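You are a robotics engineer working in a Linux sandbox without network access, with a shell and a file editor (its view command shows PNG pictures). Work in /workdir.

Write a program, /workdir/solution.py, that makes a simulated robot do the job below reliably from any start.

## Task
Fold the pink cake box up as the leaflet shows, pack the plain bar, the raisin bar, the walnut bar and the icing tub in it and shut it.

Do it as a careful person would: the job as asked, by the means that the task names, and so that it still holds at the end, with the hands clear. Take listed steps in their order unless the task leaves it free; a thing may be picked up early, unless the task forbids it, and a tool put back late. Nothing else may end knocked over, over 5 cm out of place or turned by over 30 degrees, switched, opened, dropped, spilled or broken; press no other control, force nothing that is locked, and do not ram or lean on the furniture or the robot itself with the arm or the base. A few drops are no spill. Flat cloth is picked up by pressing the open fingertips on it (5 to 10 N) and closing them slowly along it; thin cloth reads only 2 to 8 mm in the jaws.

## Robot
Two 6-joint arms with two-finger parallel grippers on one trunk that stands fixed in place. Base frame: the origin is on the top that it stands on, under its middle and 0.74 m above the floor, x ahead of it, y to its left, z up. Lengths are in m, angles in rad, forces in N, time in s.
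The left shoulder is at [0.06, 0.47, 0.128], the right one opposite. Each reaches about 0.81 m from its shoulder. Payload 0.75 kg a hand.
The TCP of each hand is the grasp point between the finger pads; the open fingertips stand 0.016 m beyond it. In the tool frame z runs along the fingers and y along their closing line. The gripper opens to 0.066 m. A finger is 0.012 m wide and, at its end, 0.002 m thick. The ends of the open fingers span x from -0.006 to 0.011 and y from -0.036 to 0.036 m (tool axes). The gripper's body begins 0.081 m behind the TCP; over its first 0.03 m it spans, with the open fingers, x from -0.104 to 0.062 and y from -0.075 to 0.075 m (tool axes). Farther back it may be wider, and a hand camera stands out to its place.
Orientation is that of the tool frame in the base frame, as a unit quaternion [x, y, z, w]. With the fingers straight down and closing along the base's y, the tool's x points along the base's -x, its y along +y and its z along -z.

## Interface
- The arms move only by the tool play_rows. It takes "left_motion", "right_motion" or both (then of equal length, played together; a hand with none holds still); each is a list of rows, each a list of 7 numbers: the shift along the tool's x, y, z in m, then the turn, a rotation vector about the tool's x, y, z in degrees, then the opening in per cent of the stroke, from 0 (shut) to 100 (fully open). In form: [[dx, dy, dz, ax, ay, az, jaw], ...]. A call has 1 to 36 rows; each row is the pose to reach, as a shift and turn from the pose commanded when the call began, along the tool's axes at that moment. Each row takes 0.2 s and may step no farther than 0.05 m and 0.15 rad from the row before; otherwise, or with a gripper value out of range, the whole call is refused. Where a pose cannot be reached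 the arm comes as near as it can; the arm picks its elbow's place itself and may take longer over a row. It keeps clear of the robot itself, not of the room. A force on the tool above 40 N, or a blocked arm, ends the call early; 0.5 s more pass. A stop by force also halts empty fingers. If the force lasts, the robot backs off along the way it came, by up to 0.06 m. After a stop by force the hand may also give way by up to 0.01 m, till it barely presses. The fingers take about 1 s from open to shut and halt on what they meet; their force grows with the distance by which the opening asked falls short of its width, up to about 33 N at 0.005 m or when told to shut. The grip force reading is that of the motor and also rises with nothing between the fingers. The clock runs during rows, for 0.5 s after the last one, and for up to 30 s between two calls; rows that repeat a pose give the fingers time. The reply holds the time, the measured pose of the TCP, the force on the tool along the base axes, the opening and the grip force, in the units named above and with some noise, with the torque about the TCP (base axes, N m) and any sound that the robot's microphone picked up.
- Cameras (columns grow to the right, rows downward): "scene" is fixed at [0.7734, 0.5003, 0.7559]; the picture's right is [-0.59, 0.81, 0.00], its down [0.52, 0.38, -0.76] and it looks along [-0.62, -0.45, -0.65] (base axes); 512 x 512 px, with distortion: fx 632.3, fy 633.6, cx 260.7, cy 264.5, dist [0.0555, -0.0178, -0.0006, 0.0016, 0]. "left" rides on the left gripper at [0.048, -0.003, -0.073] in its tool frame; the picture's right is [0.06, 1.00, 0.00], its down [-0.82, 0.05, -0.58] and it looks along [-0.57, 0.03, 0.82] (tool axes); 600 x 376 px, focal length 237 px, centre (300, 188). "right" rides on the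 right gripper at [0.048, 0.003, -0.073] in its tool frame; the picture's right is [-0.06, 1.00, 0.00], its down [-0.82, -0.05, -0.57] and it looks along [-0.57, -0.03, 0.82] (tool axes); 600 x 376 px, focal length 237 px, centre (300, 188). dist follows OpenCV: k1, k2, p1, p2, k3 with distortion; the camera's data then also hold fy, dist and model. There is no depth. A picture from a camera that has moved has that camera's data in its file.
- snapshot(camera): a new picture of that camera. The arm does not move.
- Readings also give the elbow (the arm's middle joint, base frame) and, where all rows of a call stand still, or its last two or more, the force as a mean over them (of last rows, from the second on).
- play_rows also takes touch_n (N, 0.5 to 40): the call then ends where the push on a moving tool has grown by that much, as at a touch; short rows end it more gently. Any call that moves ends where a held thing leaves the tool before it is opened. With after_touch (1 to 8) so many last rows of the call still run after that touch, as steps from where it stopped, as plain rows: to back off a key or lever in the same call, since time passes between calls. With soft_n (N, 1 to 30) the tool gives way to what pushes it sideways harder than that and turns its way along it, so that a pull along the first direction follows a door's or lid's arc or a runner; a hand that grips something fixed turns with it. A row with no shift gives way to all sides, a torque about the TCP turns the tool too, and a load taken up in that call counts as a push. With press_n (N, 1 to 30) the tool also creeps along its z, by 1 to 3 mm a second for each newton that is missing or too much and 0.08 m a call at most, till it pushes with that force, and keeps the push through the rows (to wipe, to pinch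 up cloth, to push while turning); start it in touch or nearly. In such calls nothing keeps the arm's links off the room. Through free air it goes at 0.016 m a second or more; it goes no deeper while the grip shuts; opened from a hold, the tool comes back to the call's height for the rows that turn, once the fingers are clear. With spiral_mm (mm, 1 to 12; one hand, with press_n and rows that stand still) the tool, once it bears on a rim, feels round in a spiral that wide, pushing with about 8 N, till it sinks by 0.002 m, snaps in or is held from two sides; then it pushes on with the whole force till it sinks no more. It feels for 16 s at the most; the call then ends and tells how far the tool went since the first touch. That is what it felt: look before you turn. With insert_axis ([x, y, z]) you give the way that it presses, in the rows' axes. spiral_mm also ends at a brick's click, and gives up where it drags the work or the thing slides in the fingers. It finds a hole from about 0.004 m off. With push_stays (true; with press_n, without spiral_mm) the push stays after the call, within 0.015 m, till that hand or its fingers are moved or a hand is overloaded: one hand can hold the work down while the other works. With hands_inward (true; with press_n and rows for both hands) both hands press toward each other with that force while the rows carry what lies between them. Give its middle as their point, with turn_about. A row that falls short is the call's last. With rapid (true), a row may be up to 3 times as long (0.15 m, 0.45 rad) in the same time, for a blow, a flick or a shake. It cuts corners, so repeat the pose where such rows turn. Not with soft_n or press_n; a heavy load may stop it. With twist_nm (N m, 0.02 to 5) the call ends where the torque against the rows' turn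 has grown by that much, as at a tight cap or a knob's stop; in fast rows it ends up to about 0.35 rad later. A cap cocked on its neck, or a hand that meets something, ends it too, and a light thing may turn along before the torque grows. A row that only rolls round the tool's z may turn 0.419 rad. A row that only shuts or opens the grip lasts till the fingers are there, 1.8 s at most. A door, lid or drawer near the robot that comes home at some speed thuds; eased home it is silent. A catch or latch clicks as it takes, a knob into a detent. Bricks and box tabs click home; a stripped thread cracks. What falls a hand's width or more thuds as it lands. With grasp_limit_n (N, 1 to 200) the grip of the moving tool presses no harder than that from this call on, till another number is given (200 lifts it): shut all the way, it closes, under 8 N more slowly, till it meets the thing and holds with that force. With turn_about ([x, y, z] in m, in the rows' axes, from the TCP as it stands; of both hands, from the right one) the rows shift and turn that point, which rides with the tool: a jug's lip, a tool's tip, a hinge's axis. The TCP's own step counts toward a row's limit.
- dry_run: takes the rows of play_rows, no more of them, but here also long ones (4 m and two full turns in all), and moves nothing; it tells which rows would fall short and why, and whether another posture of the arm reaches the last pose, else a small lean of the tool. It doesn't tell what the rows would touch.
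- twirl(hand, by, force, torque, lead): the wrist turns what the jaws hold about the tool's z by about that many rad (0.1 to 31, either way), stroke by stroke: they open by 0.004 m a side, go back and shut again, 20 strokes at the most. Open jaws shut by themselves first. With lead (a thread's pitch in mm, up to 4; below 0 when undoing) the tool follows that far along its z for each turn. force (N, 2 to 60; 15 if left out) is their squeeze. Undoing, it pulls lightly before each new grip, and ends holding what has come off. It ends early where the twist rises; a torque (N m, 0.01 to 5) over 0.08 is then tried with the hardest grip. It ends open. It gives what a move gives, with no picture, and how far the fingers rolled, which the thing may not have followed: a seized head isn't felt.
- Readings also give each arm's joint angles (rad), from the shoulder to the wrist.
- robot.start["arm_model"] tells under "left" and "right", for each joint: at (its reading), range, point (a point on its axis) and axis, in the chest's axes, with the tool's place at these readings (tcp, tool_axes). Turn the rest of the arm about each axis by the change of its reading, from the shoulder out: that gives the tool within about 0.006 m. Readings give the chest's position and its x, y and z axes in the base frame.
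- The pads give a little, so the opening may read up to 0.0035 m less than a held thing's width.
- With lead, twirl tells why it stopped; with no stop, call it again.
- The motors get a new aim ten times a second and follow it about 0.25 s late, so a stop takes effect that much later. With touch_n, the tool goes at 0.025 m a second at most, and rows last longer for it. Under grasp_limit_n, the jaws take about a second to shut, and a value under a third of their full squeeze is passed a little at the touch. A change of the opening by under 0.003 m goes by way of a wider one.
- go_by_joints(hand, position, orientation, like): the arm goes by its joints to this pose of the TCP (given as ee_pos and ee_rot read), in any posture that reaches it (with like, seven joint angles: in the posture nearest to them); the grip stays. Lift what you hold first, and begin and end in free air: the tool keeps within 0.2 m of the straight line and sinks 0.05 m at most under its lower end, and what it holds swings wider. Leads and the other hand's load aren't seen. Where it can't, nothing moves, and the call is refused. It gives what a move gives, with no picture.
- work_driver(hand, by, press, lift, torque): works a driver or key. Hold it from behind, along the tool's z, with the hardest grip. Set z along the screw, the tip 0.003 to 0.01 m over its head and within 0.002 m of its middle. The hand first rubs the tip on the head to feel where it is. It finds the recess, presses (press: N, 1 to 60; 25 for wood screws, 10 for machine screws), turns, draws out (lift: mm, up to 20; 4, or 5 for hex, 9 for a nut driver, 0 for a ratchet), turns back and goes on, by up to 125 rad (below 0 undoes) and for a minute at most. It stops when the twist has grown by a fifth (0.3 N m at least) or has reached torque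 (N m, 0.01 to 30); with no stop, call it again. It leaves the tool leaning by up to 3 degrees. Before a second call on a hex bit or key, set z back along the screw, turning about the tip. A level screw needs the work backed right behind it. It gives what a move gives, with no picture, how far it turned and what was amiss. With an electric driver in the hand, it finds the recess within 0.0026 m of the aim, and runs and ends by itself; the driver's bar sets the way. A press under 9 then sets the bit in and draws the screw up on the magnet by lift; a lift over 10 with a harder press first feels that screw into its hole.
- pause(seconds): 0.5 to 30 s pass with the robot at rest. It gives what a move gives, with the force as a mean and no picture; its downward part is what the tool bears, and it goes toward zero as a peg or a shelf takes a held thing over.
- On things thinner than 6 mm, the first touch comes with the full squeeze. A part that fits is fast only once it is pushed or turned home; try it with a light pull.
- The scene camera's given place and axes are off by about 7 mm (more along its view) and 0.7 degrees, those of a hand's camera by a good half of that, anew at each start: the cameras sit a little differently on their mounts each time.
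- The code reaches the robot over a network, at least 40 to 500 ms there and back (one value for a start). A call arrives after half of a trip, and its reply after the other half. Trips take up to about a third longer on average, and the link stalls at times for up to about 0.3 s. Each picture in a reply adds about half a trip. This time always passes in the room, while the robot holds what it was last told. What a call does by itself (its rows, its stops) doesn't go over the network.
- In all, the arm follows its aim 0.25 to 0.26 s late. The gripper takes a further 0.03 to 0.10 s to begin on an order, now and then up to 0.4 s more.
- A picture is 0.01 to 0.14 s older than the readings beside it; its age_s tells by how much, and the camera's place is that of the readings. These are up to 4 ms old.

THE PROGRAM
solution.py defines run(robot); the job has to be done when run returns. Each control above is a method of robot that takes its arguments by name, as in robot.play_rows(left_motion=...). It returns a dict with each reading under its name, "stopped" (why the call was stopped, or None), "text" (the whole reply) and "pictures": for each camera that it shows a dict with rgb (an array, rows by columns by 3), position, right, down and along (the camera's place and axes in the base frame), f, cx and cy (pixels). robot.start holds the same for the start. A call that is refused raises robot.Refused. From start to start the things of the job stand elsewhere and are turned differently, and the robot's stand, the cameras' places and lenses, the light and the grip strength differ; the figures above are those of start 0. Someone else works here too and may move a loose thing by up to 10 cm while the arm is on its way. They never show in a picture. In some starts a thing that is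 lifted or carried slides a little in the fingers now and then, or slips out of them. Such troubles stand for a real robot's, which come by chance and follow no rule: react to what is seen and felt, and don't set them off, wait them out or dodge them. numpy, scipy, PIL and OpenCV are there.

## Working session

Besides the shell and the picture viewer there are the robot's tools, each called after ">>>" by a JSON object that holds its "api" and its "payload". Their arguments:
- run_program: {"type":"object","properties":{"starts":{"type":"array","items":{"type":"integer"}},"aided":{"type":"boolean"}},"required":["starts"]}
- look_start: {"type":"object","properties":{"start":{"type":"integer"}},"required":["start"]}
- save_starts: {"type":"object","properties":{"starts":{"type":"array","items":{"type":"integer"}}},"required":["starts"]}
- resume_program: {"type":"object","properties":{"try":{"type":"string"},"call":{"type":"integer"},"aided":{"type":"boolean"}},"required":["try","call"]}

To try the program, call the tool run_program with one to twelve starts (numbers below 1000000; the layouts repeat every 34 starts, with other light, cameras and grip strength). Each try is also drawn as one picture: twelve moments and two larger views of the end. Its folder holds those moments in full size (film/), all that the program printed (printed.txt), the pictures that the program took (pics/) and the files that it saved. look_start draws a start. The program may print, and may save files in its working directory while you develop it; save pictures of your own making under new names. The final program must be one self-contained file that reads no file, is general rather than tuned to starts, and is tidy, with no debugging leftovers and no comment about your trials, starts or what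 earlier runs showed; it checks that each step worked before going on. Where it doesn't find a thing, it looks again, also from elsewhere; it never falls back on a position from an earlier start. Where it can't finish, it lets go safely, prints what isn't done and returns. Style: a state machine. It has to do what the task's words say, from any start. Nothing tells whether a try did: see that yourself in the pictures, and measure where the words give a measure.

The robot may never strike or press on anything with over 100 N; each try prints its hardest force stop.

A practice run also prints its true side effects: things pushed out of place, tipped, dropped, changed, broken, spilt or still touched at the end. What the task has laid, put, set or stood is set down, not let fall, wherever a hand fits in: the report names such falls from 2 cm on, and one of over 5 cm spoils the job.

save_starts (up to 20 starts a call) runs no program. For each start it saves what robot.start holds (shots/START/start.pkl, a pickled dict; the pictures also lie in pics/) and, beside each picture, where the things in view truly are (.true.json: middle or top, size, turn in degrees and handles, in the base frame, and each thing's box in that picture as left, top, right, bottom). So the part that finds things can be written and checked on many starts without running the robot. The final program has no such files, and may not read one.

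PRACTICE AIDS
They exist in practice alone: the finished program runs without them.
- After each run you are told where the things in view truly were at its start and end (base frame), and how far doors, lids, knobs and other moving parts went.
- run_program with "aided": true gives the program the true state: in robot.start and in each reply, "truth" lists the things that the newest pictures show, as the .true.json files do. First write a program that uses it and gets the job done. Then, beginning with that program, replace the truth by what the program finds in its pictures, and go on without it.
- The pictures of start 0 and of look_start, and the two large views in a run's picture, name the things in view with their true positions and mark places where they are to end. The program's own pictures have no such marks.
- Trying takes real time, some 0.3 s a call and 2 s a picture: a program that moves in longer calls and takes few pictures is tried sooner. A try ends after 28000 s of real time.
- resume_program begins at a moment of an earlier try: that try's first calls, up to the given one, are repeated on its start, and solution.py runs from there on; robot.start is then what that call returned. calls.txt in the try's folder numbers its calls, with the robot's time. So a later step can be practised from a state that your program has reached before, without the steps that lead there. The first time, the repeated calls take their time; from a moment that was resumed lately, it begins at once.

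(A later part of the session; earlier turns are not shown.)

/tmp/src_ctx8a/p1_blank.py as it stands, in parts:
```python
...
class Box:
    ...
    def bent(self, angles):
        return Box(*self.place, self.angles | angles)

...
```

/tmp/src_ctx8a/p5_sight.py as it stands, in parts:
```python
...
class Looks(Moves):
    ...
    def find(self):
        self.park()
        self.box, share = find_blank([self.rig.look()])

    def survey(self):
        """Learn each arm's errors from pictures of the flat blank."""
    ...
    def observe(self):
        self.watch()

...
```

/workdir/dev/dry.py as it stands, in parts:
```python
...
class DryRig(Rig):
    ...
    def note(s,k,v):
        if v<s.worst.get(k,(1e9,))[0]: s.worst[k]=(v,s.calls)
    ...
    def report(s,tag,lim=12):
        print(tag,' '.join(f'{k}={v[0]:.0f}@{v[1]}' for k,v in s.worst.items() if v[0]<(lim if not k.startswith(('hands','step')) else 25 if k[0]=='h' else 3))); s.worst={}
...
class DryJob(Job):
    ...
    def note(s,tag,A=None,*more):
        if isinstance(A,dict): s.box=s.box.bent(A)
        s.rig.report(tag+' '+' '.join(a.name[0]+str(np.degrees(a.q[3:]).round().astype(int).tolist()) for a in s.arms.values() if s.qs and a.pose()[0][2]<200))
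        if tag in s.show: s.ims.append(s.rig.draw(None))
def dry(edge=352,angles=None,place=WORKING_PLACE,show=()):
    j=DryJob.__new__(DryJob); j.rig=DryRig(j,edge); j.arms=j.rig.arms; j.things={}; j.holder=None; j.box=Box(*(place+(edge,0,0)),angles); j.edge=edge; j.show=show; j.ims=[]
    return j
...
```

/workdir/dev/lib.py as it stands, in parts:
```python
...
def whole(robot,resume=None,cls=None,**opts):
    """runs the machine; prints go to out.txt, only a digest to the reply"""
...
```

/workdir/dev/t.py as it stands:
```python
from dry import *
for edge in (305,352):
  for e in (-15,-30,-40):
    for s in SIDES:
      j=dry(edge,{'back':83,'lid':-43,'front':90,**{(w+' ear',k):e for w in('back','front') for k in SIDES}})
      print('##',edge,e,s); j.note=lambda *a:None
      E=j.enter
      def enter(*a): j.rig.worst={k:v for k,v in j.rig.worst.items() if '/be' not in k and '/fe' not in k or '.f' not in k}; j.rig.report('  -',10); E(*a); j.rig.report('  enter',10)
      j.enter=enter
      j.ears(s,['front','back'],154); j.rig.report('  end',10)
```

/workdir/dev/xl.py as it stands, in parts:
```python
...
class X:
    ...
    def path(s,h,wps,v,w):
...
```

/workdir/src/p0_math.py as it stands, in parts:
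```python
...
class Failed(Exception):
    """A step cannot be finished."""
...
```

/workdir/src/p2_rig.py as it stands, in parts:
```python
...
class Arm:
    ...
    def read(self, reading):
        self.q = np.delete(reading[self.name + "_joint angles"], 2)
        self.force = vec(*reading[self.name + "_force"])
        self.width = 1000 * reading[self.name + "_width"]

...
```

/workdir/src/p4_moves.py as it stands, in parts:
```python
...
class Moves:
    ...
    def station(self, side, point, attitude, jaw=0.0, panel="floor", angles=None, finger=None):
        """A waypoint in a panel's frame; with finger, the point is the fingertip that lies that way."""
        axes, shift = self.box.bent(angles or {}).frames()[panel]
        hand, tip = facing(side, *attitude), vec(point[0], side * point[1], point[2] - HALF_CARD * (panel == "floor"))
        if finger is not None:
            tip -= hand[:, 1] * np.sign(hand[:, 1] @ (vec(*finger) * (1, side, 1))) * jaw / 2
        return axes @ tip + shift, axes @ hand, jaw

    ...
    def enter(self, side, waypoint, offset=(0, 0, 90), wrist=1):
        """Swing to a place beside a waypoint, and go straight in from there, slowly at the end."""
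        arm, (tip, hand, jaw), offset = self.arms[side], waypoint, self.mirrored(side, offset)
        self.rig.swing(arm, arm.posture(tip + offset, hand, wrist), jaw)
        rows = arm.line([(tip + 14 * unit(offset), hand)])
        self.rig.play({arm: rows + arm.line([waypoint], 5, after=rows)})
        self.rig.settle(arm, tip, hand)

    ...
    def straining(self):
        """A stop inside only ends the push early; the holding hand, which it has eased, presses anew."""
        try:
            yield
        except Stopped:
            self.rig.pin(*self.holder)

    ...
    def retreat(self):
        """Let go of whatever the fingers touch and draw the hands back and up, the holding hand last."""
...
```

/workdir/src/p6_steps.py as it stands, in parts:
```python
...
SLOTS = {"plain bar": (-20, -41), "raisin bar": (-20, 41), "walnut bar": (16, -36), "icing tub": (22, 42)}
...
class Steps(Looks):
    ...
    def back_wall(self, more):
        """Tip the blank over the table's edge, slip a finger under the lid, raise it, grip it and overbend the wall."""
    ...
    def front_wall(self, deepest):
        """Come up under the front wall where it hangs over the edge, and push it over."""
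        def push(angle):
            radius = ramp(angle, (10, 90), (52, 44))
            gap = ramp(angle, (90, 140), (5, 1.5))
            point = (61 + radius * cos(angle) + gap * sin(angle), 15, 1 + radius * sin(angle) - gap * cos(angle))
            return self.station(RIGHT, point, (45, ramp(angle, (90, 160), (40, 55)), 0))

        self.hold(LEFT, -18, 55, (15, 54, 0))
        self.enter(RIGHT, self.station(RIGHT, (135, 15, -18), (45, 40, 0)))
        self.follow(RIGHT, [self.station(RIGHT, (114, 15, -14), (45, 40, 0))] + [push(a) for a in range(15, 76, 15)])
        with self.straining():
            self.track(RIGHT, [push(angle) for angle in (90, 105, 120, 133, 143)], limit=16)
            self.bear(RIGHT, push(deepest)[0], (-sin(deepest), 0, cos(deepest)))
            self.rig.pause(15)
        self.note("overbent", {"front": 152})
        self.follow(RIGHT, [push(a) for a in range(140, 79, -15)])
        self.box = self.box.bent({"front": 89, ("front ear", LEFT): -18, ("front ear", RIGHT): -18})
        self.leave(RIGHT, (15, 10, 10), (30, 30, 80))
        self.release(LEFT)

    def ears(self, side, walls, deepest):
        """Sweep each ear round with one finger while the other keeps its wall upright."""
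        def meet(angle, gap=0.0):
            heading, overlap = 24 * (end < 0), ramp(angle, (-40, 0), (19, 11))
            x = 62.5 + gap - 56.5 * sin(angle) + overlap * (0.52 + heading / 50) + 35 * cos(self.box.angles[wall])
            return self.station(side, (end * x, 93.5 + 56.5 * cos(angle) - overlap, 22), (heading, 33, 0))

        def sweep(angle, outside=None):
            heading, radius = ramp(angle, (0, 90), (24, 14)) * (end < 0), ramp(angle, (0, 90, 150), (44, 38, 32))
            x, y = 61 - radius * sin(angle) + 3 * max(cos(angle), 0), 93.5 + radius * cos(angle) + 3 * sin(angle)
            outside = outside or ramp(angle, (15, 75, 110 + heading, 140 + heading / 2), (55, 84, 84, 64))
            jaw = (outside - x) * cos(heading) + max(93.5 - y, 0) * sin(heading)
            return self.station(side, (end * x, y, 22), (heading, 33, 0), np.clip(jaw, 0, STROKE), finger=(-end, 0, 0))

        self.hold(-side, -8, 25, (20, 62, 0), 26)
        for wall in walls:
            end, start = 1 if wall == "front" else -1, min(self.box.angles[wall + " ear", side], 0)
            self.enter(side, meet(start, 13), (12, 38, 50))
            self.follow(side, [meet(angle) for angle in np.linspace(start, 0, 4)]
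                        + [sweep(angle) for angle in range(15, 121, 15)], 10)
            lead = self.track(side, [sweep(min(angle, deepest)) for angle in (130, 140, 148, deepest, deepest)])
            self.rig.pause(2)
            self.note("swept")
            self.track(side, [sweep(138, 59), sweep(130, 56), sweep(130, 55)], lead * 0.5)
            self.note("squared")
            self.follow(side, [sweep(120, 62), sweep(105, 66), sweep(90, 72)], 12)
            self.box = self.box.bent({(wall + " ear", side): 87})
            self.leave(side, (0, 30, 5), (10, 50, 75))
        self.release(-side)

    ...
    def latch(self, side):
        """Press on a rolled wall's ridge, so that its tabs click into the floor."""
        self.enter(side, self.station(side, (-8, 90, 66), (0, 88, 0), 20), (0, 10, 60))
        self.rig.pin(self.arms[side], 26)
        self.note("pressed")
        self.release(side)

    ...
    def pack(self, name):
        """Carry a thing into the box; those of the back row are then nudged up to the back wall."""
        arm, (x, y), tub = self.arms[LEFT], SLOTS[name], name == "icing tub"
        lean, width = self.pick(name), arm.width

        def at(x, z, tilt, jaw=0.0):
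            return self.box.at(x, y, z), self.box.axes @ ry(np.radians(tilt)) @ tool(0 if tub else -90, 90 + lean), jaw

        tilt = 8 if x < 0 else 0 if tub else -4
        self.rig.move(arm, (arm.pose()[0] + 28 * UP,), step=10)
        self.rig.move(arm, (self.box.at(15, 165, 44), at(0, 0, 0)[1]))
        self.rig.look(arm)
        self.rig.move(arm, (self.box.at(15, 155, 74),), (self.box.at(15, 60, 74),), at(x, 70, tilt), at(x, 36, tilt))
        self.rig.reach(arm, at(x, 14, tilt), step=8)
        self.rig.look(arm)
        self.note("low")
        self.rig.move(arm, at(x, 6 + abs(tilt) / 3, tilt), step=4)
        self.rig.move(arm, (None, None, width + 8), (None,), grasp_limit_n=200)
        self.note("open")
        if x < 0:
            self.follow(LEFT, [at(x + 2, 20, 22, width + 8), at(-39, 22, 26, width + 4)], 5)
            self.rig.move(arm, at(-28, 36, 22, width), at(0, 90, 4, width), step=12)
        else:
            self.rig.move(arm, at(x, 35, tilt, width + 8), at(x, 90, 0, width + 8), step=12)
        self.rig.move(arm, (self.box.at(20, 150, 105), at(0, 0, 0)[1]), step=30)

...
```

```bash
cd /workdir; sed -i 's/heading, overlap = 24 \* (end < 0)/heading, overlap = 30 * (end < 0)/; s/ramp(angle, (0, 90), (24, 14)) \* (end < 0)/ramp(angle, (0, 90), (30, 14)) * (end < 0)/; s/meet(start, 13), (12, 38, 50)/meet(start, 14), (14, 34, 48)/' src/p6_steps.py; cd dev; python t.py 2>&1 | grep -vE "^  (-|enter) *$" | grep -v "end.*=1@28$" | cut -c1-200 | head -30
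cd ..; cat > src/p7_machine.py <<'E'


# ---------------------------------------------------------------- the state machine

LIFTING_PLACE = vec(-52, -100, 25)  # x from the table's edge, y, yaw: the lid is clear of the robot's pole
WORKING_PLACE = vec(-30, -95, 0)
PACKING_PLACE = vec(235, -2, 0)  # x from the robot
SIDE_NAMES = {LEFT: "left", RIGHT: "right"}


class Job(Steps):
    """Each state looks at what was last seen, and either makes one more attempt or names the next state."""

    def __init__(self, robot):
        super().__init__(robot)
        self.attempts = Counter()
        self.clicks = Counter()
        self.state = "start"
        self.states = {"start": self.state_start, "back wall": self.state_back_wall, "front wall": self.state_front_wall,
                       "ears": self.state_ears, "side walls": self.state_side_walls, "wings": self.state_wings,
                       "packing": self.state_packing, "shutting": self.state_shutting}

    def run(self):
        while self.state != "done":
            self.state = self.states[self.state]() or self.state

    def attempt(self, task, step, *arguments, limit=4):
        """Make one attempt at a task, then get the hands clear and look at what came of it."""
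        if self.attempts[task] >= limit:
            raise Failed(f"could not {task}")
        self.attempts[task] += 1
        try:
            step(*arguments)
        except (Setback, self.rig.robot.Refused) as trouble:
            print(f"Trying to {task}: {trouble}")
            self.retreat()
        self.observe()
        self.note(task, None)

    def short(self, hinge, angle, task):
        """Whether a crease is short of an angle; each repeated attempt lets a little more pass."""
        return self.box.angles[hinge] < angle - 2 * max(self.attempts[task] - 1, 0)

    def astray(self, goal, slack):
        """Whether the box lies off a place by more than a slack at the ends of its side flaps."""
        x, y, yaw = np.abs(self.box.place - goal)
        return x + 205 * sin(yaw) > slack or y > 12

    def rolled(self, side):
        angles = self.box.angles
        return angles["outer", side] > 80 and angles["top", side] + angles["inner", side] > 160

    def line_up(self, place, slack):
        """Bring the box to a place at the table's edge; tells whether it was there already."""
        goal, task = place + vec(self.edge, 0, 0), f"line the box up for the {self.state}"
        if not self.astray(goal, slack + 1.5 * self.attempts[task]):
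            return True
        finished = [side for side in SIDES if self.rolled(side)]
        self.attempt(task, *((self.slide_tray, finished[0]) if finished else (self.drag,)), goal, limit=8)
        return False

    def at_packing_place(self):
        if not self.astray(PACKING_PLACE, 24):
            return True
        self.attempt("slide the tray to the things", self.slide_tray, LEFT, PACKING_PLACE, limit=8)
        return False

    def state_start(self):
        self.find()
        self.survey()
        return "back wall"

    def state_back_wall(self):
        task = "fold the back wall"
        if not self.short("back", 80, task):
            return "front wall"
        if self.line_up(LIFTING_PLACE, 12 if self.box.angles["back"] < 20 else 30):
            self.attempt(task, self.back_wall, 1.5 * self.attempts[task], limit=5)

    def state_front_wall(self):
        task = "fold the front wall"
        if not self.short("front", 84, task):
            return "ears"
        if self.line_up(WORKING_PLACE, 8):
            self.attempt(task, self.front_wall, 155 if self.box.angles["front"] > 65 else 151)

    def state_ears(self):
        for side in SIDES:
            task = f"fold the {SIDE_NAMES[side]} ears"
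            walls = [wall for wall in ("front", "back") if self.short((wall + " ear", side), 80, task)]
            if walls:
                if self.line_up(WORKING_PLACE, 25):
                    self.attempt(task, self.ears, side, walls, 154 + 2 * self.attempts[task])
                return None
        return "side walls"

    def state_side_walls(self):
        for side in SIDES:
            name, clicks = SIDE_NAMES[side], self.rig.clicks
            if self.rolled(side):
                if self.clicks[side] >= 2 or self.attempts[f"latch the {name} wall"] >= 3:
                    continue
                self.attempt(f"latch the {name} wall", self.latch, side)
            else:
                self.clicks[side] = 0
                leaning = [wall for wall in ("front", "back") if self.short(wall, 80, "stand the walls up")]
                if leaning and not self.rolled(-side):
                    self.attempt("stand the walls up", self.ears, -side, leaning, 130)
                elif self.box.angles["outer", side] > 25 or self.line_up(WORKING_PLACE, 9):
                    self.attempt(f"roll the {name} wall", self.side_wall, side, limit=5)
            self.clicks[side] += self.rig.clicks - clicks
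            return None
        return "wings"

    def state_wings(self):
        if not all(map(self.rolled, SIDES)):
            return "side walls"
        for side in SIDES:
            task = f"fold the {SIDE_NAMES[side]} wing"
            if self.short(("wing", side), 86, task):
                if self.at_packing_place():
                    self.attempt(task, self.wing, side, 4 * (self.box.angles["wing", side] > 70))
                return None
        return "packing"

    def packed(self, name):
        if name not in self.things:
            return False
        x, y, _ = self.box.own(self.things[name][0])
        return abs(x) < 50 and abs(y) < 60

    def state_packing(self):
        if not all(map(self.rolled, SIDES)):
            return "side walls"
        for name in SLOTS:
            if not self.packed(name):
                if self.at_packing_place():
                    self.attempt(f"pack the {name}", self.pack, name)
                return None
        return "shutting"

    def state_shutting(self):
        angles = self.box.angles
        if angles["lid"] > 84 and angles["tuck"] > 75:
            return "done"
        if self.at_packing_place():
            if angles["tuck"] < 30 or angles["lid"] < 5:
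                self.attempt("crease the tuck", self.crease)
            else:
                self.attempt("shut the lid", self.shut)


def run(robot):
    Job(robot).run()
E
cat > dev/t_dry.py <<'E'
from dry import *
for edge in (305,352):
    print('EDGE',edge)
    for sl in (-24,-38):
        j=dry(edge,None,LIFTING_PLACE); j.slant=sl; print('slant',sl)
        def do(f,*a): f(*a); j.note(f.__name__.upper())
        do(j.back_wall,0); do(j.back_wall,2)
    do(j.drag,WORKING_PLACE+(edge,0,0)); do(j.front_wall,151)
    j.box=j.box.bent({(w+' ear',k):88 for w in('back','front') for k in SIDES})
    for s in SIDES: do(j.side_wall,s); do(j.latch,s)
E
cd dev; python t_dry.py 2>&1 | cut -c1-220
```

```text
## 305 -15 -1
  enter r.f-/be-=5@17
## 305 -15 1
  enter l.f+/be+=5@17
## 305 -30 -1
  enter r.f-/be-=5@17
## 305 -30 1
  enter l.f+/be+=5@17
## 305 -40 -1
  enter r.SELF=8@16 r.f-/be-=6@17
## 305 -40 1
  enter l.f+/be+=6@17
## 352 -15 -1
  enter r.f-/be-=5@17
## 352 -15 1
  enter l.f+/be+=5@17
## 352 -30 -1
  enter r.f-/be-=5@17
## 352 -30 1
  enter l.f+/be+=5@17
## 352 -40 -1
  enter r.f-/be-=6@17
## 352 -40 1
  enter l.f+/be+=6@17
EDGE 305
slant -24
seesaw  
held  r.sing=0@4
gripped  
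overbent  
BACK_WALL  r.f+/lid=1@16 r.f+/wing-=0@16
gripped  r.SELF=-22@20
overbent  
BACK_WALL  r.f+/lid=1@28 r.f+/wing-=0@28
slant -38
seesaw  
held  r.sing=0@4
gripped  
overbent  
BACK_WALL  r.rail/wing-=4@16 r.f+/lid=0@16 r.f+/wing-=0@16
gripped  r.SELF=-14@20 r.rail/wing-=3@23
overbent  r.rail/wing-=11@24
BACK_WALL  r.rail/wing-=4@28 r.f+/lid=0@28 r.f+/wing-=0@28
DRAG  r.sing=1@30 r.rail/wing-=7@35
overbent  hands.d405=24@49
FRONT_WALL  r.f+/front=10@51 r.f-/front=11@51
level  l.f+/be+=12@54
pinched  hands.rail=14@70
pulled down  hands.rail=22@73
open  hands.rail=22@74 r.f+/fe-=5@74 r.f+/be-=5@74 r.f+/out-=6@74 r.f+/top-=2@74 r.f+/in-=1@74 r.f-/fe-=3@74 r.f-/be-=2@74 r.f-/out-=2@74 r.f-/top-=7@74 r.f-/in-=5@74
SIDE_WALL  hands.rail=21@75 r.f+/in-=12@75 r.f-/fe-=12@75 r.f-/be-=12@75 l.f+/be+=12@76
pressed  hands.d405=2@78 r.f+/out-=8@78 r.f+/top-=8@78 r.f+/in-=7@78 r.f-/out-=8@78 r.f-/top-=8@78 r.f-/in-=7@78
LATCH  hands.d405=0@79 r.f+/out-=8@79 r.f+/top-=8@79 r.f+/in-=7@79 r.f-/out-=8@79 r.f-/top-=8@79 r.f-/in-=7@79
level  hands.d405=24@80 r.f-/be-=12@81 r.f-/out-=11@81 r.f-/top-=7@81 r.f-/in-=8@81 l.f+/items=0@83 l.f-/items=0@83 l.rail/items=0@83 l.cam/items=0@83 l.d405/items=0@83 l.mount/items=8@83 l.motor/items=8@83
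pinched  hands.rail=14@97
pulled down  hands.rail=22@100
open  hands.rail=22@101 l.f+/fe+=3@101 l.f+/be+=2@101 l.f+/out+=2@101 l.f+/top+=7@101 l.f+/in+=5@101 l.f-/fe+=5@101 l.f-/be+=5@101 l.f-/out+=6@101 l.f-/top+=2@101 l.f-/in+=1@101
SIDE_WALL  hands.rail=21@102 l.f+/fe+=12@102 l.f+/be+=12@102 l.f-/in+=12@102 r.f-/be-=12@103 r.f-/out-=11@103 r.f-/top-=7@103 r.f-/in-=8@103
pressed  hands.rail=1@105 l.f+/out+=8@105 l.f+/top+=8@105 l.f+/in+=7@105 l.f-/out+=8@105 l.f-/top+=8@105 l.f-/in+=7@105
LATCH  hands.rail=0@106 l.f+/out+=8@106 l.f+/top+=8@106 l.f+/in+=7@106 l.f-/out+=8@106 l.f-/top+=8@106 l.f-/in+=7@106
EDGE 352
slant -24
seesaw  
held  r.sing=2@4
gripped  
overbent  
BACK_WALL  r.f+/lid=1@15 r.f+/wing-=0@15
gripped  
overbent  
BACK_WALL  r.f+/lid=1@26 r.f+/wing-=0@26
slant -38
seesaw  
held  r.sing=2@4
gripped  
overbent  
BACK_WALL  r.rail/wing-=4@15 r.f+/lid=0@15 r.f+/wing-=0@15
gripped  r.rail/wing-=3@22
overbent  r.rail/wing-=11@23
BACK_WALL  r.rail/wing-=4@26 r.f+/lid=0@26 r.f+/wing-=0@26
DRAG  r.sing=1@28 r.rail/wing-=7@33
overbent  r.q1=11@39 hands.d405=24@47
FRONT_WALL  r.f+/front=10@49 r.f-/front=11@49
level  l.f+/be+=12@52
pinched  hands.rail=14@68
pulled down  hands.rail=22@71
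open  hands.rail=22@72 r.f+/fe-=5@72 r.f+/be-=5@72 r.f+/out-=6@72 r.f+/top-=2@72 r.f+/in-=1@72 r.f-/fe-=3@72 r.f-/be-=2@72 r.f-/out-=2@72 r.f-/top-=7@72 r.f-/in-=5@72
SIDE_WALL  hands.rail=21@73 r.f+/in-=12@73 r.f-/fe-=12@73 r.f-/be-=12@73 l.f+/be+=12@74
pressed  hands.d405=2@76 r.f+/out-=8@76 r.f+/top-=8@76 r.f+/in-=7@76 r.f-/out-=8@76 r.f-/top-=8@76 r.f-/in-=7@76
LATCH  hands.d405=0@77 r.f+/out-=8@77 r.f+/top-=8@77 r.f+/in-=7@77 r.f-/out-=8@77 r.f-/top-=8@77 r.f-/in-=7@77
level  r.f-/be-=12@79 r.f-/out-=11@79 r.f-/top-=7@79 r.f-/in-=8@79 l.f+/items=0@81 l.f-/items=0@81 l.rail/items=0@81 l.cam/items=0@81 l.d405/items=0@81 l.mount/items=8@81 l.motor/items=8@81
pinched  hands.rail=14@95
pulled down  hands.rail=22@98
open  hands.rail=22@99 l.f+/fe+=3@99 l.f+/be+=2@99 l.f+/out+=2@99 l.f+/top+=7@99 l.f+/in+=5@99 l.f-/fe+=5@99 l.f-/be+=5@99 l.f-/out+=6@99 l.f-/top+=2@99 l.f-/in+=1@99
SIDE_WALL  hands.rail=21@100 l.f+/fe+=12@100 l.f+/be+=12@100 l.f-/in+=12@100 r.f-/be-=12@101 r.f-/out-=11@101 r.f-/top-=7@101 r.f-/in-=8@101
pressed  hands.rail=1@103 l.f+/out+=8@103 l.f+/top+=8@103 l.f+/in+=7@103 l.f-/out+=8@103 l.f-/top+=8@103 l.f-/in+=7@103
LATCH  hands.rail=0@104 l.f+/out+=8@104 l.f+/top+=8@104 l.f+/in+=7@104 l.f-/out+=8@104 l.f-/top+=8@104 l.f-/in+=7@104
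```

```bash
cd /workdir/dev; cat > t.py <<'E'
from dry import *
for edge in (305,):
 for sl in(-24,-33):
  for A in ({'back':72,'lid':-25},{'back':78,'lid':-42}):
   for off in((-18,90,20),(-10,75,15),(0,72,35),(10,75,10),(15,72,30)):
    j=dry(edge,A,LIFTING_PLACE); tip,hand,_=j.station(RIGHT,(-145,71,0),(sl,0,-90),0,'lid',A)
    j.enter(RIGHT,(tip,hand,50),off,-1); j.rig.report(f'{sl} {A} {off}',8)
E
python t.py | cut -c1-200
```

```text
-24 {'back': 72, 'lid': -25} (-18, 90, 20) r.sing=2@1 r.SELF=-26@1
-24 {'back': 72, 'lid': -25} (-10, 75, 15) r.sing=2@1 r.SELF=-19@1
-24 {'back': 72, 'lid': -25} (0, 72, 35) r.sing=1@1 r.SELF=-3@1 r.f+/wing-=6@2
-24 {'back': 72, 'lid': -25} (10, 75, 10) r.sing=2@1 r.SELF=-3@1
-24 {'back': 72, 'lid': -25} (15, 72, 30) r.sing=2@1 r.SELF=6@2 r.f+/wing-=1@2
-24 {'back': 78, 'lid': -42} (-18, 90, 20) r.sing=0@1 r.SELF=-44@1
-24 {'back': 78, 'lid': -42} (-10, 75, 15) r.sing=2@1 r.SELF=-37@1
-24 {'back': 78, 'lid': -42} (0, 72, 35) r.sing=2@1 r.SELF=-23@1 r.f+/wing-=2@2
-24 {'back': 78, 'lid': -42} (10, 75, 10) r.sing=1@1 r.SELF=-19@1
-24 {'back': 78, 'lid': -42} (15, 72, 30) r.sing=2@1 r.SELF=-11@2 r.f+/wing-=1@2
-33 {'back': 72, 'lid': -25} (-18, 90, 20) r.sing=1@1 r.SELF=-22@1 r.rail/wing-=3@2
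-33 {'back': 72, 'lid': -25} (-10, 75, 15) r.sing=0@1 r.SELF=-12@1 r.rail/wing-=3@2
-33 {'back': 72, 'lid': -25} (0, 72, 35) r.sing=0@1 r.SELF=0@2 r.f+/wing-=6@1 r.rail/wing-=3@2
-33 {'back': 72, 'lid': -25} (10, 75, 10) r.sing=1@1 r.SELF=0@2 r.rail/wing-=3@2
-33 {'back': 72, 'lid': -25} (15, 72, 30) r.sing=1@1 r.SELF=0@2 r.f+/wing-=1@2 r.rail/wing-=3@2
-33 {'back': 78, 'lid': -42} (-18, 90, 20) r.sing=3@1 r.SELF=-46@1 r.rail/wing-=3@2
-33 {'back': 78, 'lid': -42} (-10, 75, 15) r.sing=1@1 r.SELF=-34@1 r.rail/wing-=3@2
-33 {'back': 78, 'lid': -42} (0, 72, 35) r.sing=1@1 r.SELF=-18@1 r.f+/wing-=3@2 r.rail/wing-=3@2
-33 {'back': 78, 'lid': -42} (10, 75, 10) r.sing=2@1 r.SELF=-17@1 r.rail/wing-=3@2
-33 {'back': 78, 'lid': -42} (15, 72, 30) r.sing=2@1 r.SELF=-16@2 r.f+/wing-=0@2 r.rail/wing-=3@2
```

```bash
cd /workdir/dev; cat > t.py <<'E'
from dry import *
for edge in (305,352):
 for pl in ((-52,-95,0),(-48,-85,-8)):
  for A in ({'back':60,'lid':-10},{'back':72,'lid':-25},{'back':78,'lid':-42}):
    j=dry(edge,A,vec(*pl)); print(edge,pl,A); j.back_wall(0); j.note('end')
E
python t.py | grep -vE "^(gripped|overbent) *$" | cut -c1-200
```

```text
305 (-52, -95, 0) {'back': 60, 'lid': -10}
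gripped  r.sing=1@3 r.SELF=-109@3 r.q2=-8@3
overbent  r.SELF=-6@7
end  r.q2=5@10 r.SELF=-44@10 r.f+/lid=1@10 r.f+/wing-=0@10
305 (-52, -95, 0) {'back': 72, 'lid': -25}
gripped  r.sing=3@3 r.SELF=-106@3 r.q2=-6@3
overbent  r.SELF=-6@7
end  r.q2=5@10 r.SELF=-44@10 r.f+/lid=1@10 r.f+/wing-=0@10
305 (-52, -95, 0) {'back': 78, 'lid': -42}
gripped  r.sing=0@3 r.SELF=-109@3 r.q2=-9@3
overbent  r.SELF=-6@7
end  r.q2=5@10 r.SELF=-44@10 r.f+/lid=1@10 r.f+/wing-=0@10
305 (-48, -85, -8) {'back': 60, 'lid': -10}
gripped  r.sing=3@3 r.SELF=-96@3 r.q2=-4@3 r.f+/lid=0@3 r.f+/wing-=0@3 r.rail/wing-=11@3 r.f-/wing-=7@3
overbent  r.SELF=2@7 r.rail/wing-=12@7
end  r.q2=2@10 r.SELF=-56@10 r.f+/lid=1@10 r.f+/wing-=0@10
305 (-48, -85, -8) {'back': 72, 'lid': -25}
gripped  r.sing=1@3 r.SELF=-79@3 r.q2=-1@3 r.f+/lid=0@3 r.f+/wing-=1@3 r.f+/tuck=2@3 r.f-/wing-=10@3
overbent  r.SELF=2@7
end  r.q2=2@10 r.SELF=-56@10 r.f+/lid=1@10 r.f+/wing-=0@10
305 (-48, -85, -8) {'back': 78, 'lid': -42}
gripped  r.sing=2@3 r.SELF=-83@3 r.q2=-1@3 r.f+/lid=0@3 r.f+/wing-=0@3 r.f+/tuck=2@3 r.f-/lid=0@3 r.f-/wing-=1@3
overbent  r.SELF=2@7
end  r.q2=2@10 r.SELF=-56@10 r.f+/lid=1@10 r.f+/wing-=0@10
352 (-52, -95, 0) {'back': 60, 'lid': -10}
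gripped  r.sing=0@3 r.SELF=-80@3 r.q2=0@3
end  r.SELF=-1@10 r.f+/lid=1@10 r.f+/wing-=0@10
352 (-52, -95, 0) {'back': 72, 'lid': -25}
gripped  r.sing=0@3 r.SELF=-75@3 r.q2=0@3
end  r.SELF=-1@10 r.f+/lid=1@10 r.f+/wing-=0@10
352 (-52, -95, 0) {'back': 78, 'lid': -42}
gripped  r.sing=1@3 r.SELF=-92@3 r.q2=-2@3
end  r.SELF=-1@10 r.f+/lid=1@10 r.f+/wing-=0@10
352 (-48, -85, -8) {'back': 60, 'lid': -10}
gripped  r.sing=4@3 r.SELF=-85@3 r.q2=-3@3
end  r.q2=7@10 r.SELF=-31@10 r.f+/lid=1@10 r.f+/wing-=0@10
352 (-48, -85, -8) {'back': 72, 'lid': -25}
gripped  r.sing=1@3 r.SELF=-83@3 r.q2=-1@3 r.f+/wing-=10@3
end  r.q2=7@10 r.SELF=-31@10 r.f+/lid=1@10 r.f+/wing-=0@10
352 (-48, -85, -8) {'back': 78, 'lid': -42}
gripped  r.sing=1@3 r.SELF=-83@3 r.q2=-2@3 r.f+/wing-=1@3
end  r.q2=7@10 r.SELF=-31@10 r.f+/lid=1@10 r.f+/wing-=0@10
```

```bash
cd /workdir/dev; sed -i 's/for pl in ((-52,-95,0),(-48,-85,-8)):/for pl in ((-52,-100,36),(-48,-90,42)):/' t.py; python t.py | grep -vE "^(gripped|overbent) *$" | sed 's/r.f+.lid=1@10 r.f+.wing-=0@10//; s/r.sing=[0-9]*@3//' | cut -c1-200 | grep -vE "^(end|gripped) *$"
```

```text
305 (-52, -100, 36) {'back': 60, 'lid': -10}
end  r.q4=7@10 
305 (-52, -100, 36) {'back': 72, 'lid': -25}
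end  r.q4=7@10 
305 (-52, -100, 36) {'back': 78, 'lid': -42}
gripped   r.SELF=4@4
end  r.q4=7@10 
305 (-48, -90, 42) {'back': 60, 'lid': -10}
gripped  r.q4=10@3 
end  r.q4=5@10 
305 (-48, -90, 42) {'back': 72, 'lid': -25}
end  r.q4=5@10 
305 (-48, -90, 42) {'back': 78, 'lid': -42}
end  r.q4=5@10 
352 (-52, -100, 36) {'back': 60, 'lid': -10}
gripped  r.q4=11@3 
end  r.q4=6@10 
352 (-52, -100, 36) {'back': 72, 'lid': -25}
end  r.q4=6@10 
352 (-52, -100, 36) {'back': 78, 'lid': -42}
end  r.q4=6@10 
352 (-48, -90, 42) {'back': 60, 'lid': -10}
gripped  r.q4=7@3 
end  r.q4=2@10 
352 (-48, -90, 42) {'back': 72, 'lid': -25}
end  r.q4=2@10 
352 (-48, -90, 42) {'back': 78, 'lid': -42}
end  r.q4=2@10 
```

```bash
cd /workdir; python - <<'E'
def sub(path,old,new,count=1):
    s=open(path).read(); assert old in s,(path,old); open(path,'w').write(s.replace(old,new,count))
sub('src/p7_machine.py','WORKING_PLACE = vec','REGRIPPING_PLACE = vec(-52, -100, 37)\nWORKING_PLACE = vec')
sub('src/p7_machine.py','''        if self.line_up(LIFTING_PLACE, 12 if self.box.angles["back"] < 20 else 30):''','''        if self.line_up(LIFTING_PLACE, 12) if self.box.angles["back"] < 20 else self.line_up(REGRIPPING_PLACE, 20):''')
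E
cat > solution.py <<'E'
import sys,os
sys.path.insert(0,'/workdir/dev')
from lib import *
def run(robot):
    k=int(os.getcwd().split('start')[-1]) if 'start' in os.getcwd() else 0
    o=[1,4,6,9,11,13,16,19,22,25,28,33].index(k) if k in [1,4,6,9,11,13,16,19,22,25,28,33] else 0
    whole(robot,talk=True,slant=(-24,-33)[o%2],squeeze=(12,200)[o//2%2],budget=1750)
E
cd dev; python -c "
from lib import *
print('ok')"
```

```text
ok
```

>>> {"api": "run_program", "payload": {"starts": [1,4,6,9,11,13,16,19,22,25,28,33], "aided": true}}

```text
start 1: the program ran to its end; ended at 1591 s after 769 calls; force stops 3, the hardest at 49 N; side effects: none; picture: runs/045_start1/film.png
truly, at the start (base frame, m): pink cake box middle [0.206, -0.042, 0.001], turned 68.0 degrees; plain bar middle [0.257, 0.269, 0.02], turned 87.0 degrees; pink cake box inside top [0.202, -0.04, 0.002], turned 68.0 degrees; raisin bar middle [0.187, 0.289, 0.02], turned 79.0 degrees; walnut bar middle [0.114, 0.284, 0.02], turned 88.0 degrees; icing tub middle [0.046, 0.296, 0.021], turned 84.0 degrees; pink cake box left front ear middle [0.241, -0.186, 0.001], turned to -0.0 degrees (shut 90.0, open 0.0); small cutting board middle [0.153, 0.285, 0.005], turned 84.0 degrees; pink cake box left inner wall middle [0.135, -0.213, 0.001], turned to 0.0 degrees (shut 90.0, open 0.0); pink cake box left wall top middle [0.147, -0.185, 0.001], turned to 0.0 degrees (shut 90.0, open 0.0); pink cake box left outer wall middle [0.158, -0.157, 0.001], turned to 0.0 degrees (shut 90.0, open 0.0)
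truly, at the end (base frame, m): pink cake box middle [0.195, -0.001, 0.001], turned 89.0 degrees; plain bar middle [0.168, -0.044, 0.012], turned 97.0 degrees; pink cake box inside top [0.191, -0.001, 0.002], turned 89.0 degrees; raisin bar middle [0.168, 0.048, 0.012], turned 78.0 degrees; walnut bar middle [0.212, -0.034, 0.012], turned 89.0 degrees; icing tub middle [0.222, 0.043, 0.013], turned 144.0 degrees; small cutting board middle [0.153, 0.285, 0.005], turned 84.0 degrees; pink cake box left lid wing middle [0.163, -0.087, 0.117], turned to 92.0 degrees (shut 90.0, open 0.0); pink cake box right lid wing middle [0.165, 0.086, 0.117], turned to 91.5 degrees (shut 90.0, open 0.0); pink cake box left wall top middle [0.194, -0.095, 0.058], turned to 87.8 degrees (shut 90.0, open 0.0); pink cake box right wall top middle [0.197, 0.093, 0.058], turned to 89.6 degrees (shut 90.0, open 0.0); pink cake box left outer wall middle [0.194, -0.097, 0.03], turned to 89.5 degrees (shut 90.0, open 0.0); pink cake box right outer wall middle [0.197, 0.095, 0.03], turned to 89.6 degrees (shut 90.0, open 0.0); pink cake box left inner wall middle [0.194, -0.092, 0.03], turned to 91.4 degrees (shut 90.0, open 0.0); pink cake box right inner wall middle [0.197, 0.09, 0.03], turned to 90.8 degrees (shut 90.0, open 0.0)
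truly, parts that move: pink cake box left front ear turns from 90 (shut) to 0 (open) degrees: -0 at the start, -57.3 to 152.9 on the way, 89.5 at the end; pink cake box left inner wall turns from 90 (shut) to 0 (open) degrees: 0 at the start, 0 to 104.9 on the way, 91.4 at the end; pink cake box left wall top turns from 90 (shut) to 0 (open) degrees: 0 at the start, 0 to 100.5 on the way, 87.8 at the end; pink cake box left outer wall turns from 90 (shut) to 0 (open) degrees: 0 at the start, -0.8 to 90.5 on the way, 89.5 at the end; pink cake box right inner wall turns from 90 (shut) to 0 (open) degrees: 0 at the start, 0 to 105.4 on the way, 90.8 at the end; pink cake box right wall top turns from 90 (shut) to 0 (open) degrees: 0 at the start, 0 to 103.1 on the way, 89.6 at the end; pink cake box front wall turns from 90 (shut) to 0 (open) degrees: 0 at the start, -0.8 to 157 on the way, 89.9 at the end; pink cake box left back ear turns from 90 (shut) to 0 (open) degrees: 0 at the start, -40.9 to 162.5 on the way, 89.5 at the end
FAILED Failed('could not slide the tray to the things') shutting {'line the box up for the back wall': 2, 'fold the back wall': 2, 'line the box up for the front wall': 2, 'fold the right ears': 3, 'roll the left wall': 2, 'slide the tray to the things': 8} real 2579s

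start 4: the program ran to its end; ended at 1292 s after 592 calls; force stops 0; side effects: none; picture: runs/045_start4/film.png
truly, at the start (base frame, m): pink cake box middle [0.184, -0.081, 0.001], turned 71.0 degrees; plain bar middle [0.242, 0.265, 0.02], turned 99.0 degrees; pink cake box inside top [0.18, -0.08, 0.002], turned 71.0 degrees; raisin bar middle [0.169, 0.269, 0.02], turned 91.0 degrees; walnut bar middle [0.099, 0.249, 0.02], turned 100.0 degrees; icing tub middle [0.03, 0.246, 0.021], turned 96.0 degrees; pink cake box right front ear middle [0.306, 0.005, 0.001], turned to -0.0 degrees (shut 90.0, open 0.0); pink cake box right outer wall middle [0.223, 0.037, 0.001], turned to 0.0 degrees (shut 90.0, open 0.0); pink cake box right wall top middle [0.233, 0.066, 0.001], turned to 0.0 degrees (shut 90.0, open 0.0); pink cake box right inner wall middle [0.243, 0.095, 0.001], turned to 0.0 degrees (shut 90.0, open 0.0); pink cake box front wall middle [0.268, -0.11, 0.001], turned to 0.0 degrees (shut 90.0, open 0.0); pink cake box right back ear middle [0.139, 0.061, 0.001], turned to 0.0 degrees (shut 90.0, open 0.0); pink cake box back wall middle [0.099, -0.053, 0.001], turned to -0.0 degrees (shut 90.0, open 0.0); pink cake box right lid wing middle [0.048, 0.079, 0.001], turned to 0.0 degrees (shut 90.0, open 0.0); pink cake box left front ear middle [0.229, -0.224, 0.001], turned to -0.0 degrees (shut 90.0, open 0.0); pink cake box left outer wall middle [0.144, -0.199, 0.001], turned to 0.0 degrees (shut 90.0, open 0.0)
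truly, at the end (base frame, m): small cutting board middle [0.137, 0.258, 0.005], turned 96.0 degrees; pink cake box right wall top middle [0.255, 0.091, 0.058], turned to 88.8 degrees (shut 90.0, open 0.0); pink cake box left wall top middle [0.242, -0.096, 0.058], turned to 87.7 degrees (shut 90.0, open 0.0); pink cake box right outer wall middle [0.255, 0.093, 0.03], turned to 89.5 degrees (shut 90.0, open 0.0); pink cake box left outer wall middle [0.242, -0.099, 0.03], turned to 89.5 degrees (shut 90.0, open 0.0); pink cake box right lid wing middle [0.253, 0.084, 0.037], turned to 91.1 degrees (shut 90.0, open 0.0); pink cake box left lid wing middle [0.241, -0.089, 0.037], turned to 92.1 degrees (shut 90.0, open 0.0); pink cake box right inner wall middle [0.255, 0.088, 0.03], turned to 90.5 degrees (shut 90.0, open 0.0); pink cake box left inner wall middle [0.242, -0.093, 0.03], turned to 91.5 degrees (shut 90.0, open 0.0)
truly, parts that move: pink cake box right front ear turns from 90 (shut) to 0 (open) degrees: -0 at the start, -59.7 to 154.7 on the way, 89.5 at the end; pink cake box right outer wall turns from 90 (shut) to 0 (open) degrees: 0 at the start, 0 to 90.4 on the way, 89.5 at the end; pink cake box right wall top turns from 90 (shut) to 0 (open) degrees: 0 at the start, 0 to 102.9 on the way, 88.8 at the end; pink cake box right inner wall turns from 90 (shut) to 0 (open) degrees: 0 at the start, 0 to 107.6 on the way, 90.5 at the end; pink cake box front wall turns from 90 (shut) to 0 (open) degrees: 0 at the start, -0.8 to 157.7 on the way, 90.6 at the end; pink cake box right back ear turns from 90 (shut) to 0 (open) degrees: 0 at the start, -60.3 to 150.3 on the way, 89.5 at the end; pink cake box back wall turns from 90 (shut) to 0 (open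) degrees: -0 at the start, -1.3 to 157.8 on the way, 86.9 at the end; pink cake box right lid wing turns from 90 (shut) to 0 (open) degrees: 0 at the start, -35 to 156.8 on the way, 91.1 at the end
DONE done {'line the box up for the back wall': 3, 'line the box up for the front wall': 2} real 2050s

start 6: the program ran to its end; ended at 836 s after 435 calls; force stops 0; side effects: none; picture: runs/045_start6/film.png
truly, at the start (base frame, m): pink cake box middle [0.185, -0.14, 0.001], turned 107.0 degrees; plain bar middle [0.232, 0.295, 0.02], turned 94.0 degrees; pink cake box inside top [0.181, -0.141, 0.002], turned 107.0 degrees; walnut bar middle [0.088, 0.292, 0.02], turned 95.0 degrees; icing tub middle [0.019, 0.295, 0.021], turned 91.0 degrees; pink cake box right front ear middle [0.234, 0.001, 0.001], turned to -0.0 degrees (shut 90.0, open 0.0); pink cake box front wall middle [0.27, -0.114, 0.001], turned to 0.0 degrees (shut 90.0, open 0.0); pink cake box right outer wall middle [0.149, -0.021, 0.001], turned to 0.0 degrees (shut 90.0, open 0.0); pink cake box right wall top middle [0.14, 0.009, 0.001], turned to 0.0 degrees (shut 90.0, open 0.0); pink cake box right inner wall middle [0.131, 0.038, 0.001], turned to 0.0 degrees (shut 90.0, open 0.0); pink cake box right back ear middle [0.066, -0.05, 0.001], turned to 0.0 degrees (shut 90.0, open 0.0); pink cake box left front ear middle [0.304, -0.23, 0.001], turned to -0.0 degrees (shut 90.0, open 0.0); pink cake box back wall middle [0.099, -0.166, 0.001], turned to -0.0 degrees (shut 90.0, open 0.0); pink cake box left outer wall middle [0.221, -0.259, 0.001], turned to 0.0 degrees (shut 90.0, open 0.0); pink cake box left wall top middle [0.23, -0.289, 0.001], turned to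 0.0 degrees (shut 90.0, open 0.0); small cutting board middle [0.127, 0.297, 0.005], turned 91.0 degrees
truly, at the end (base frame, m): pink cake box middle [0.323, -0.099, 0.001], turned 91.0 degrees; plain bar middle [0.232, 0.295, 0.02], turned 94.0 degrees; pink cake box inside top [0.319, -0.099, 0.002], turned 91.0 degrees; walnut bar middle [0.088, 0.292, 0.02], turned 95.0 degrees; icing tub middle [0.019, 0.295, 0.021], turned 91.0 degrees; pink cake box left lid wing middle [0.21, -0.209, 0.098], turned to 1.8 degrees (shut 90.0, open 0.0); pink cake box left wall top middle [0.325, -0.23, 0.048], turned to 35.5 degrees (shut 90.0, open 0.0); pink cake box left inner wall middle [0.325, -0.204, 0.06], turned to 72.2 degrees (shut 90.0, open 0.0); pink cake box left outer wall middle [0.325, -0.212, 0.023], turned to 51.4 degrees (shut 90.0, open 0.0); pink cake box left back ear middle [0.287, -0.195, 0.031], turned to 83.9 degrees (shut 90.0, open 0.0); pink cake box left front ear middle [0.358, -0.192, 0.028], turned to 88.5 degrees (shut 90.0, open 0.0); small cutting board middle [0.127, 0.297, 0.005], turned 91.0 degrees; pink cake box tuck flap middle [0.144, -0.101, 0.152], turned to -0.0 degrees (shut 90.0, open 0.0); pink cake box lid middle [0.209, -0.1, 0.096], turned to -42.4 degrees (shut 90.0, open 0.0); pink cake box back wall middle [0.258, -0.1, 0.029], turned to 82.8 degrees (shut 90.0, open 0.0); pink cake box front wall middle [0.384, -0.098, 0.029], turned to 89.7 degrees (shut 90.0, open 0.0)
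truly, parts that move: pink cake box right front ear turns from 90 (shut) to 0 (open) degrees: -0 at the start, -40.8 to 152.7 on the way, 87.9 at the end; pink cake box front wall turns from 90 (shut) to 0 (open) degrees: 0 at the start, -0.8 to 152.9 on the way, 89.7 at the end; pink cake box right outer wall turns from 90 (shut) to 0 (open) degrees: 0 at the start, 0 to 2.3 on the way, 0 at the end; pink cake box right wall top turns from 90 (shut) to 0 (open) degrees: 0 at the start, 0 to 0.8 on the way, 0.3 at the end; pink cake box right inner wall turns from 90 (shut) to 0 (open) degrees: 0 at the start, 0 to 0.6 on the way, 0.3 at the end; pink cake box right back ear turns from 90 (shut) to 0 (open) degrees: 0 at the start, -24.3 to 144 on the way, 83.1 at the end; pink cake box left front ear turns from 90 (shut) to 0 (open) degrees: -0 at the start, -40.8 to 156.2 on the way, 88.5 at the end; pink cake box back wall turns from 90 (shut) to 0 (open) degrees: -0 at the start, -1.1 to 153.9 on the way, 82.8 at the end
FAILED Failed('could not roll the right wall') side walls {'line the box up for the front wall': 2, 'roll the right wall': 5} real 1337s

start 9: the program ran to its end; ended at 1525 s after 666 calls; force stops 0; side effects: none; picture: runs/045_start9/film.png
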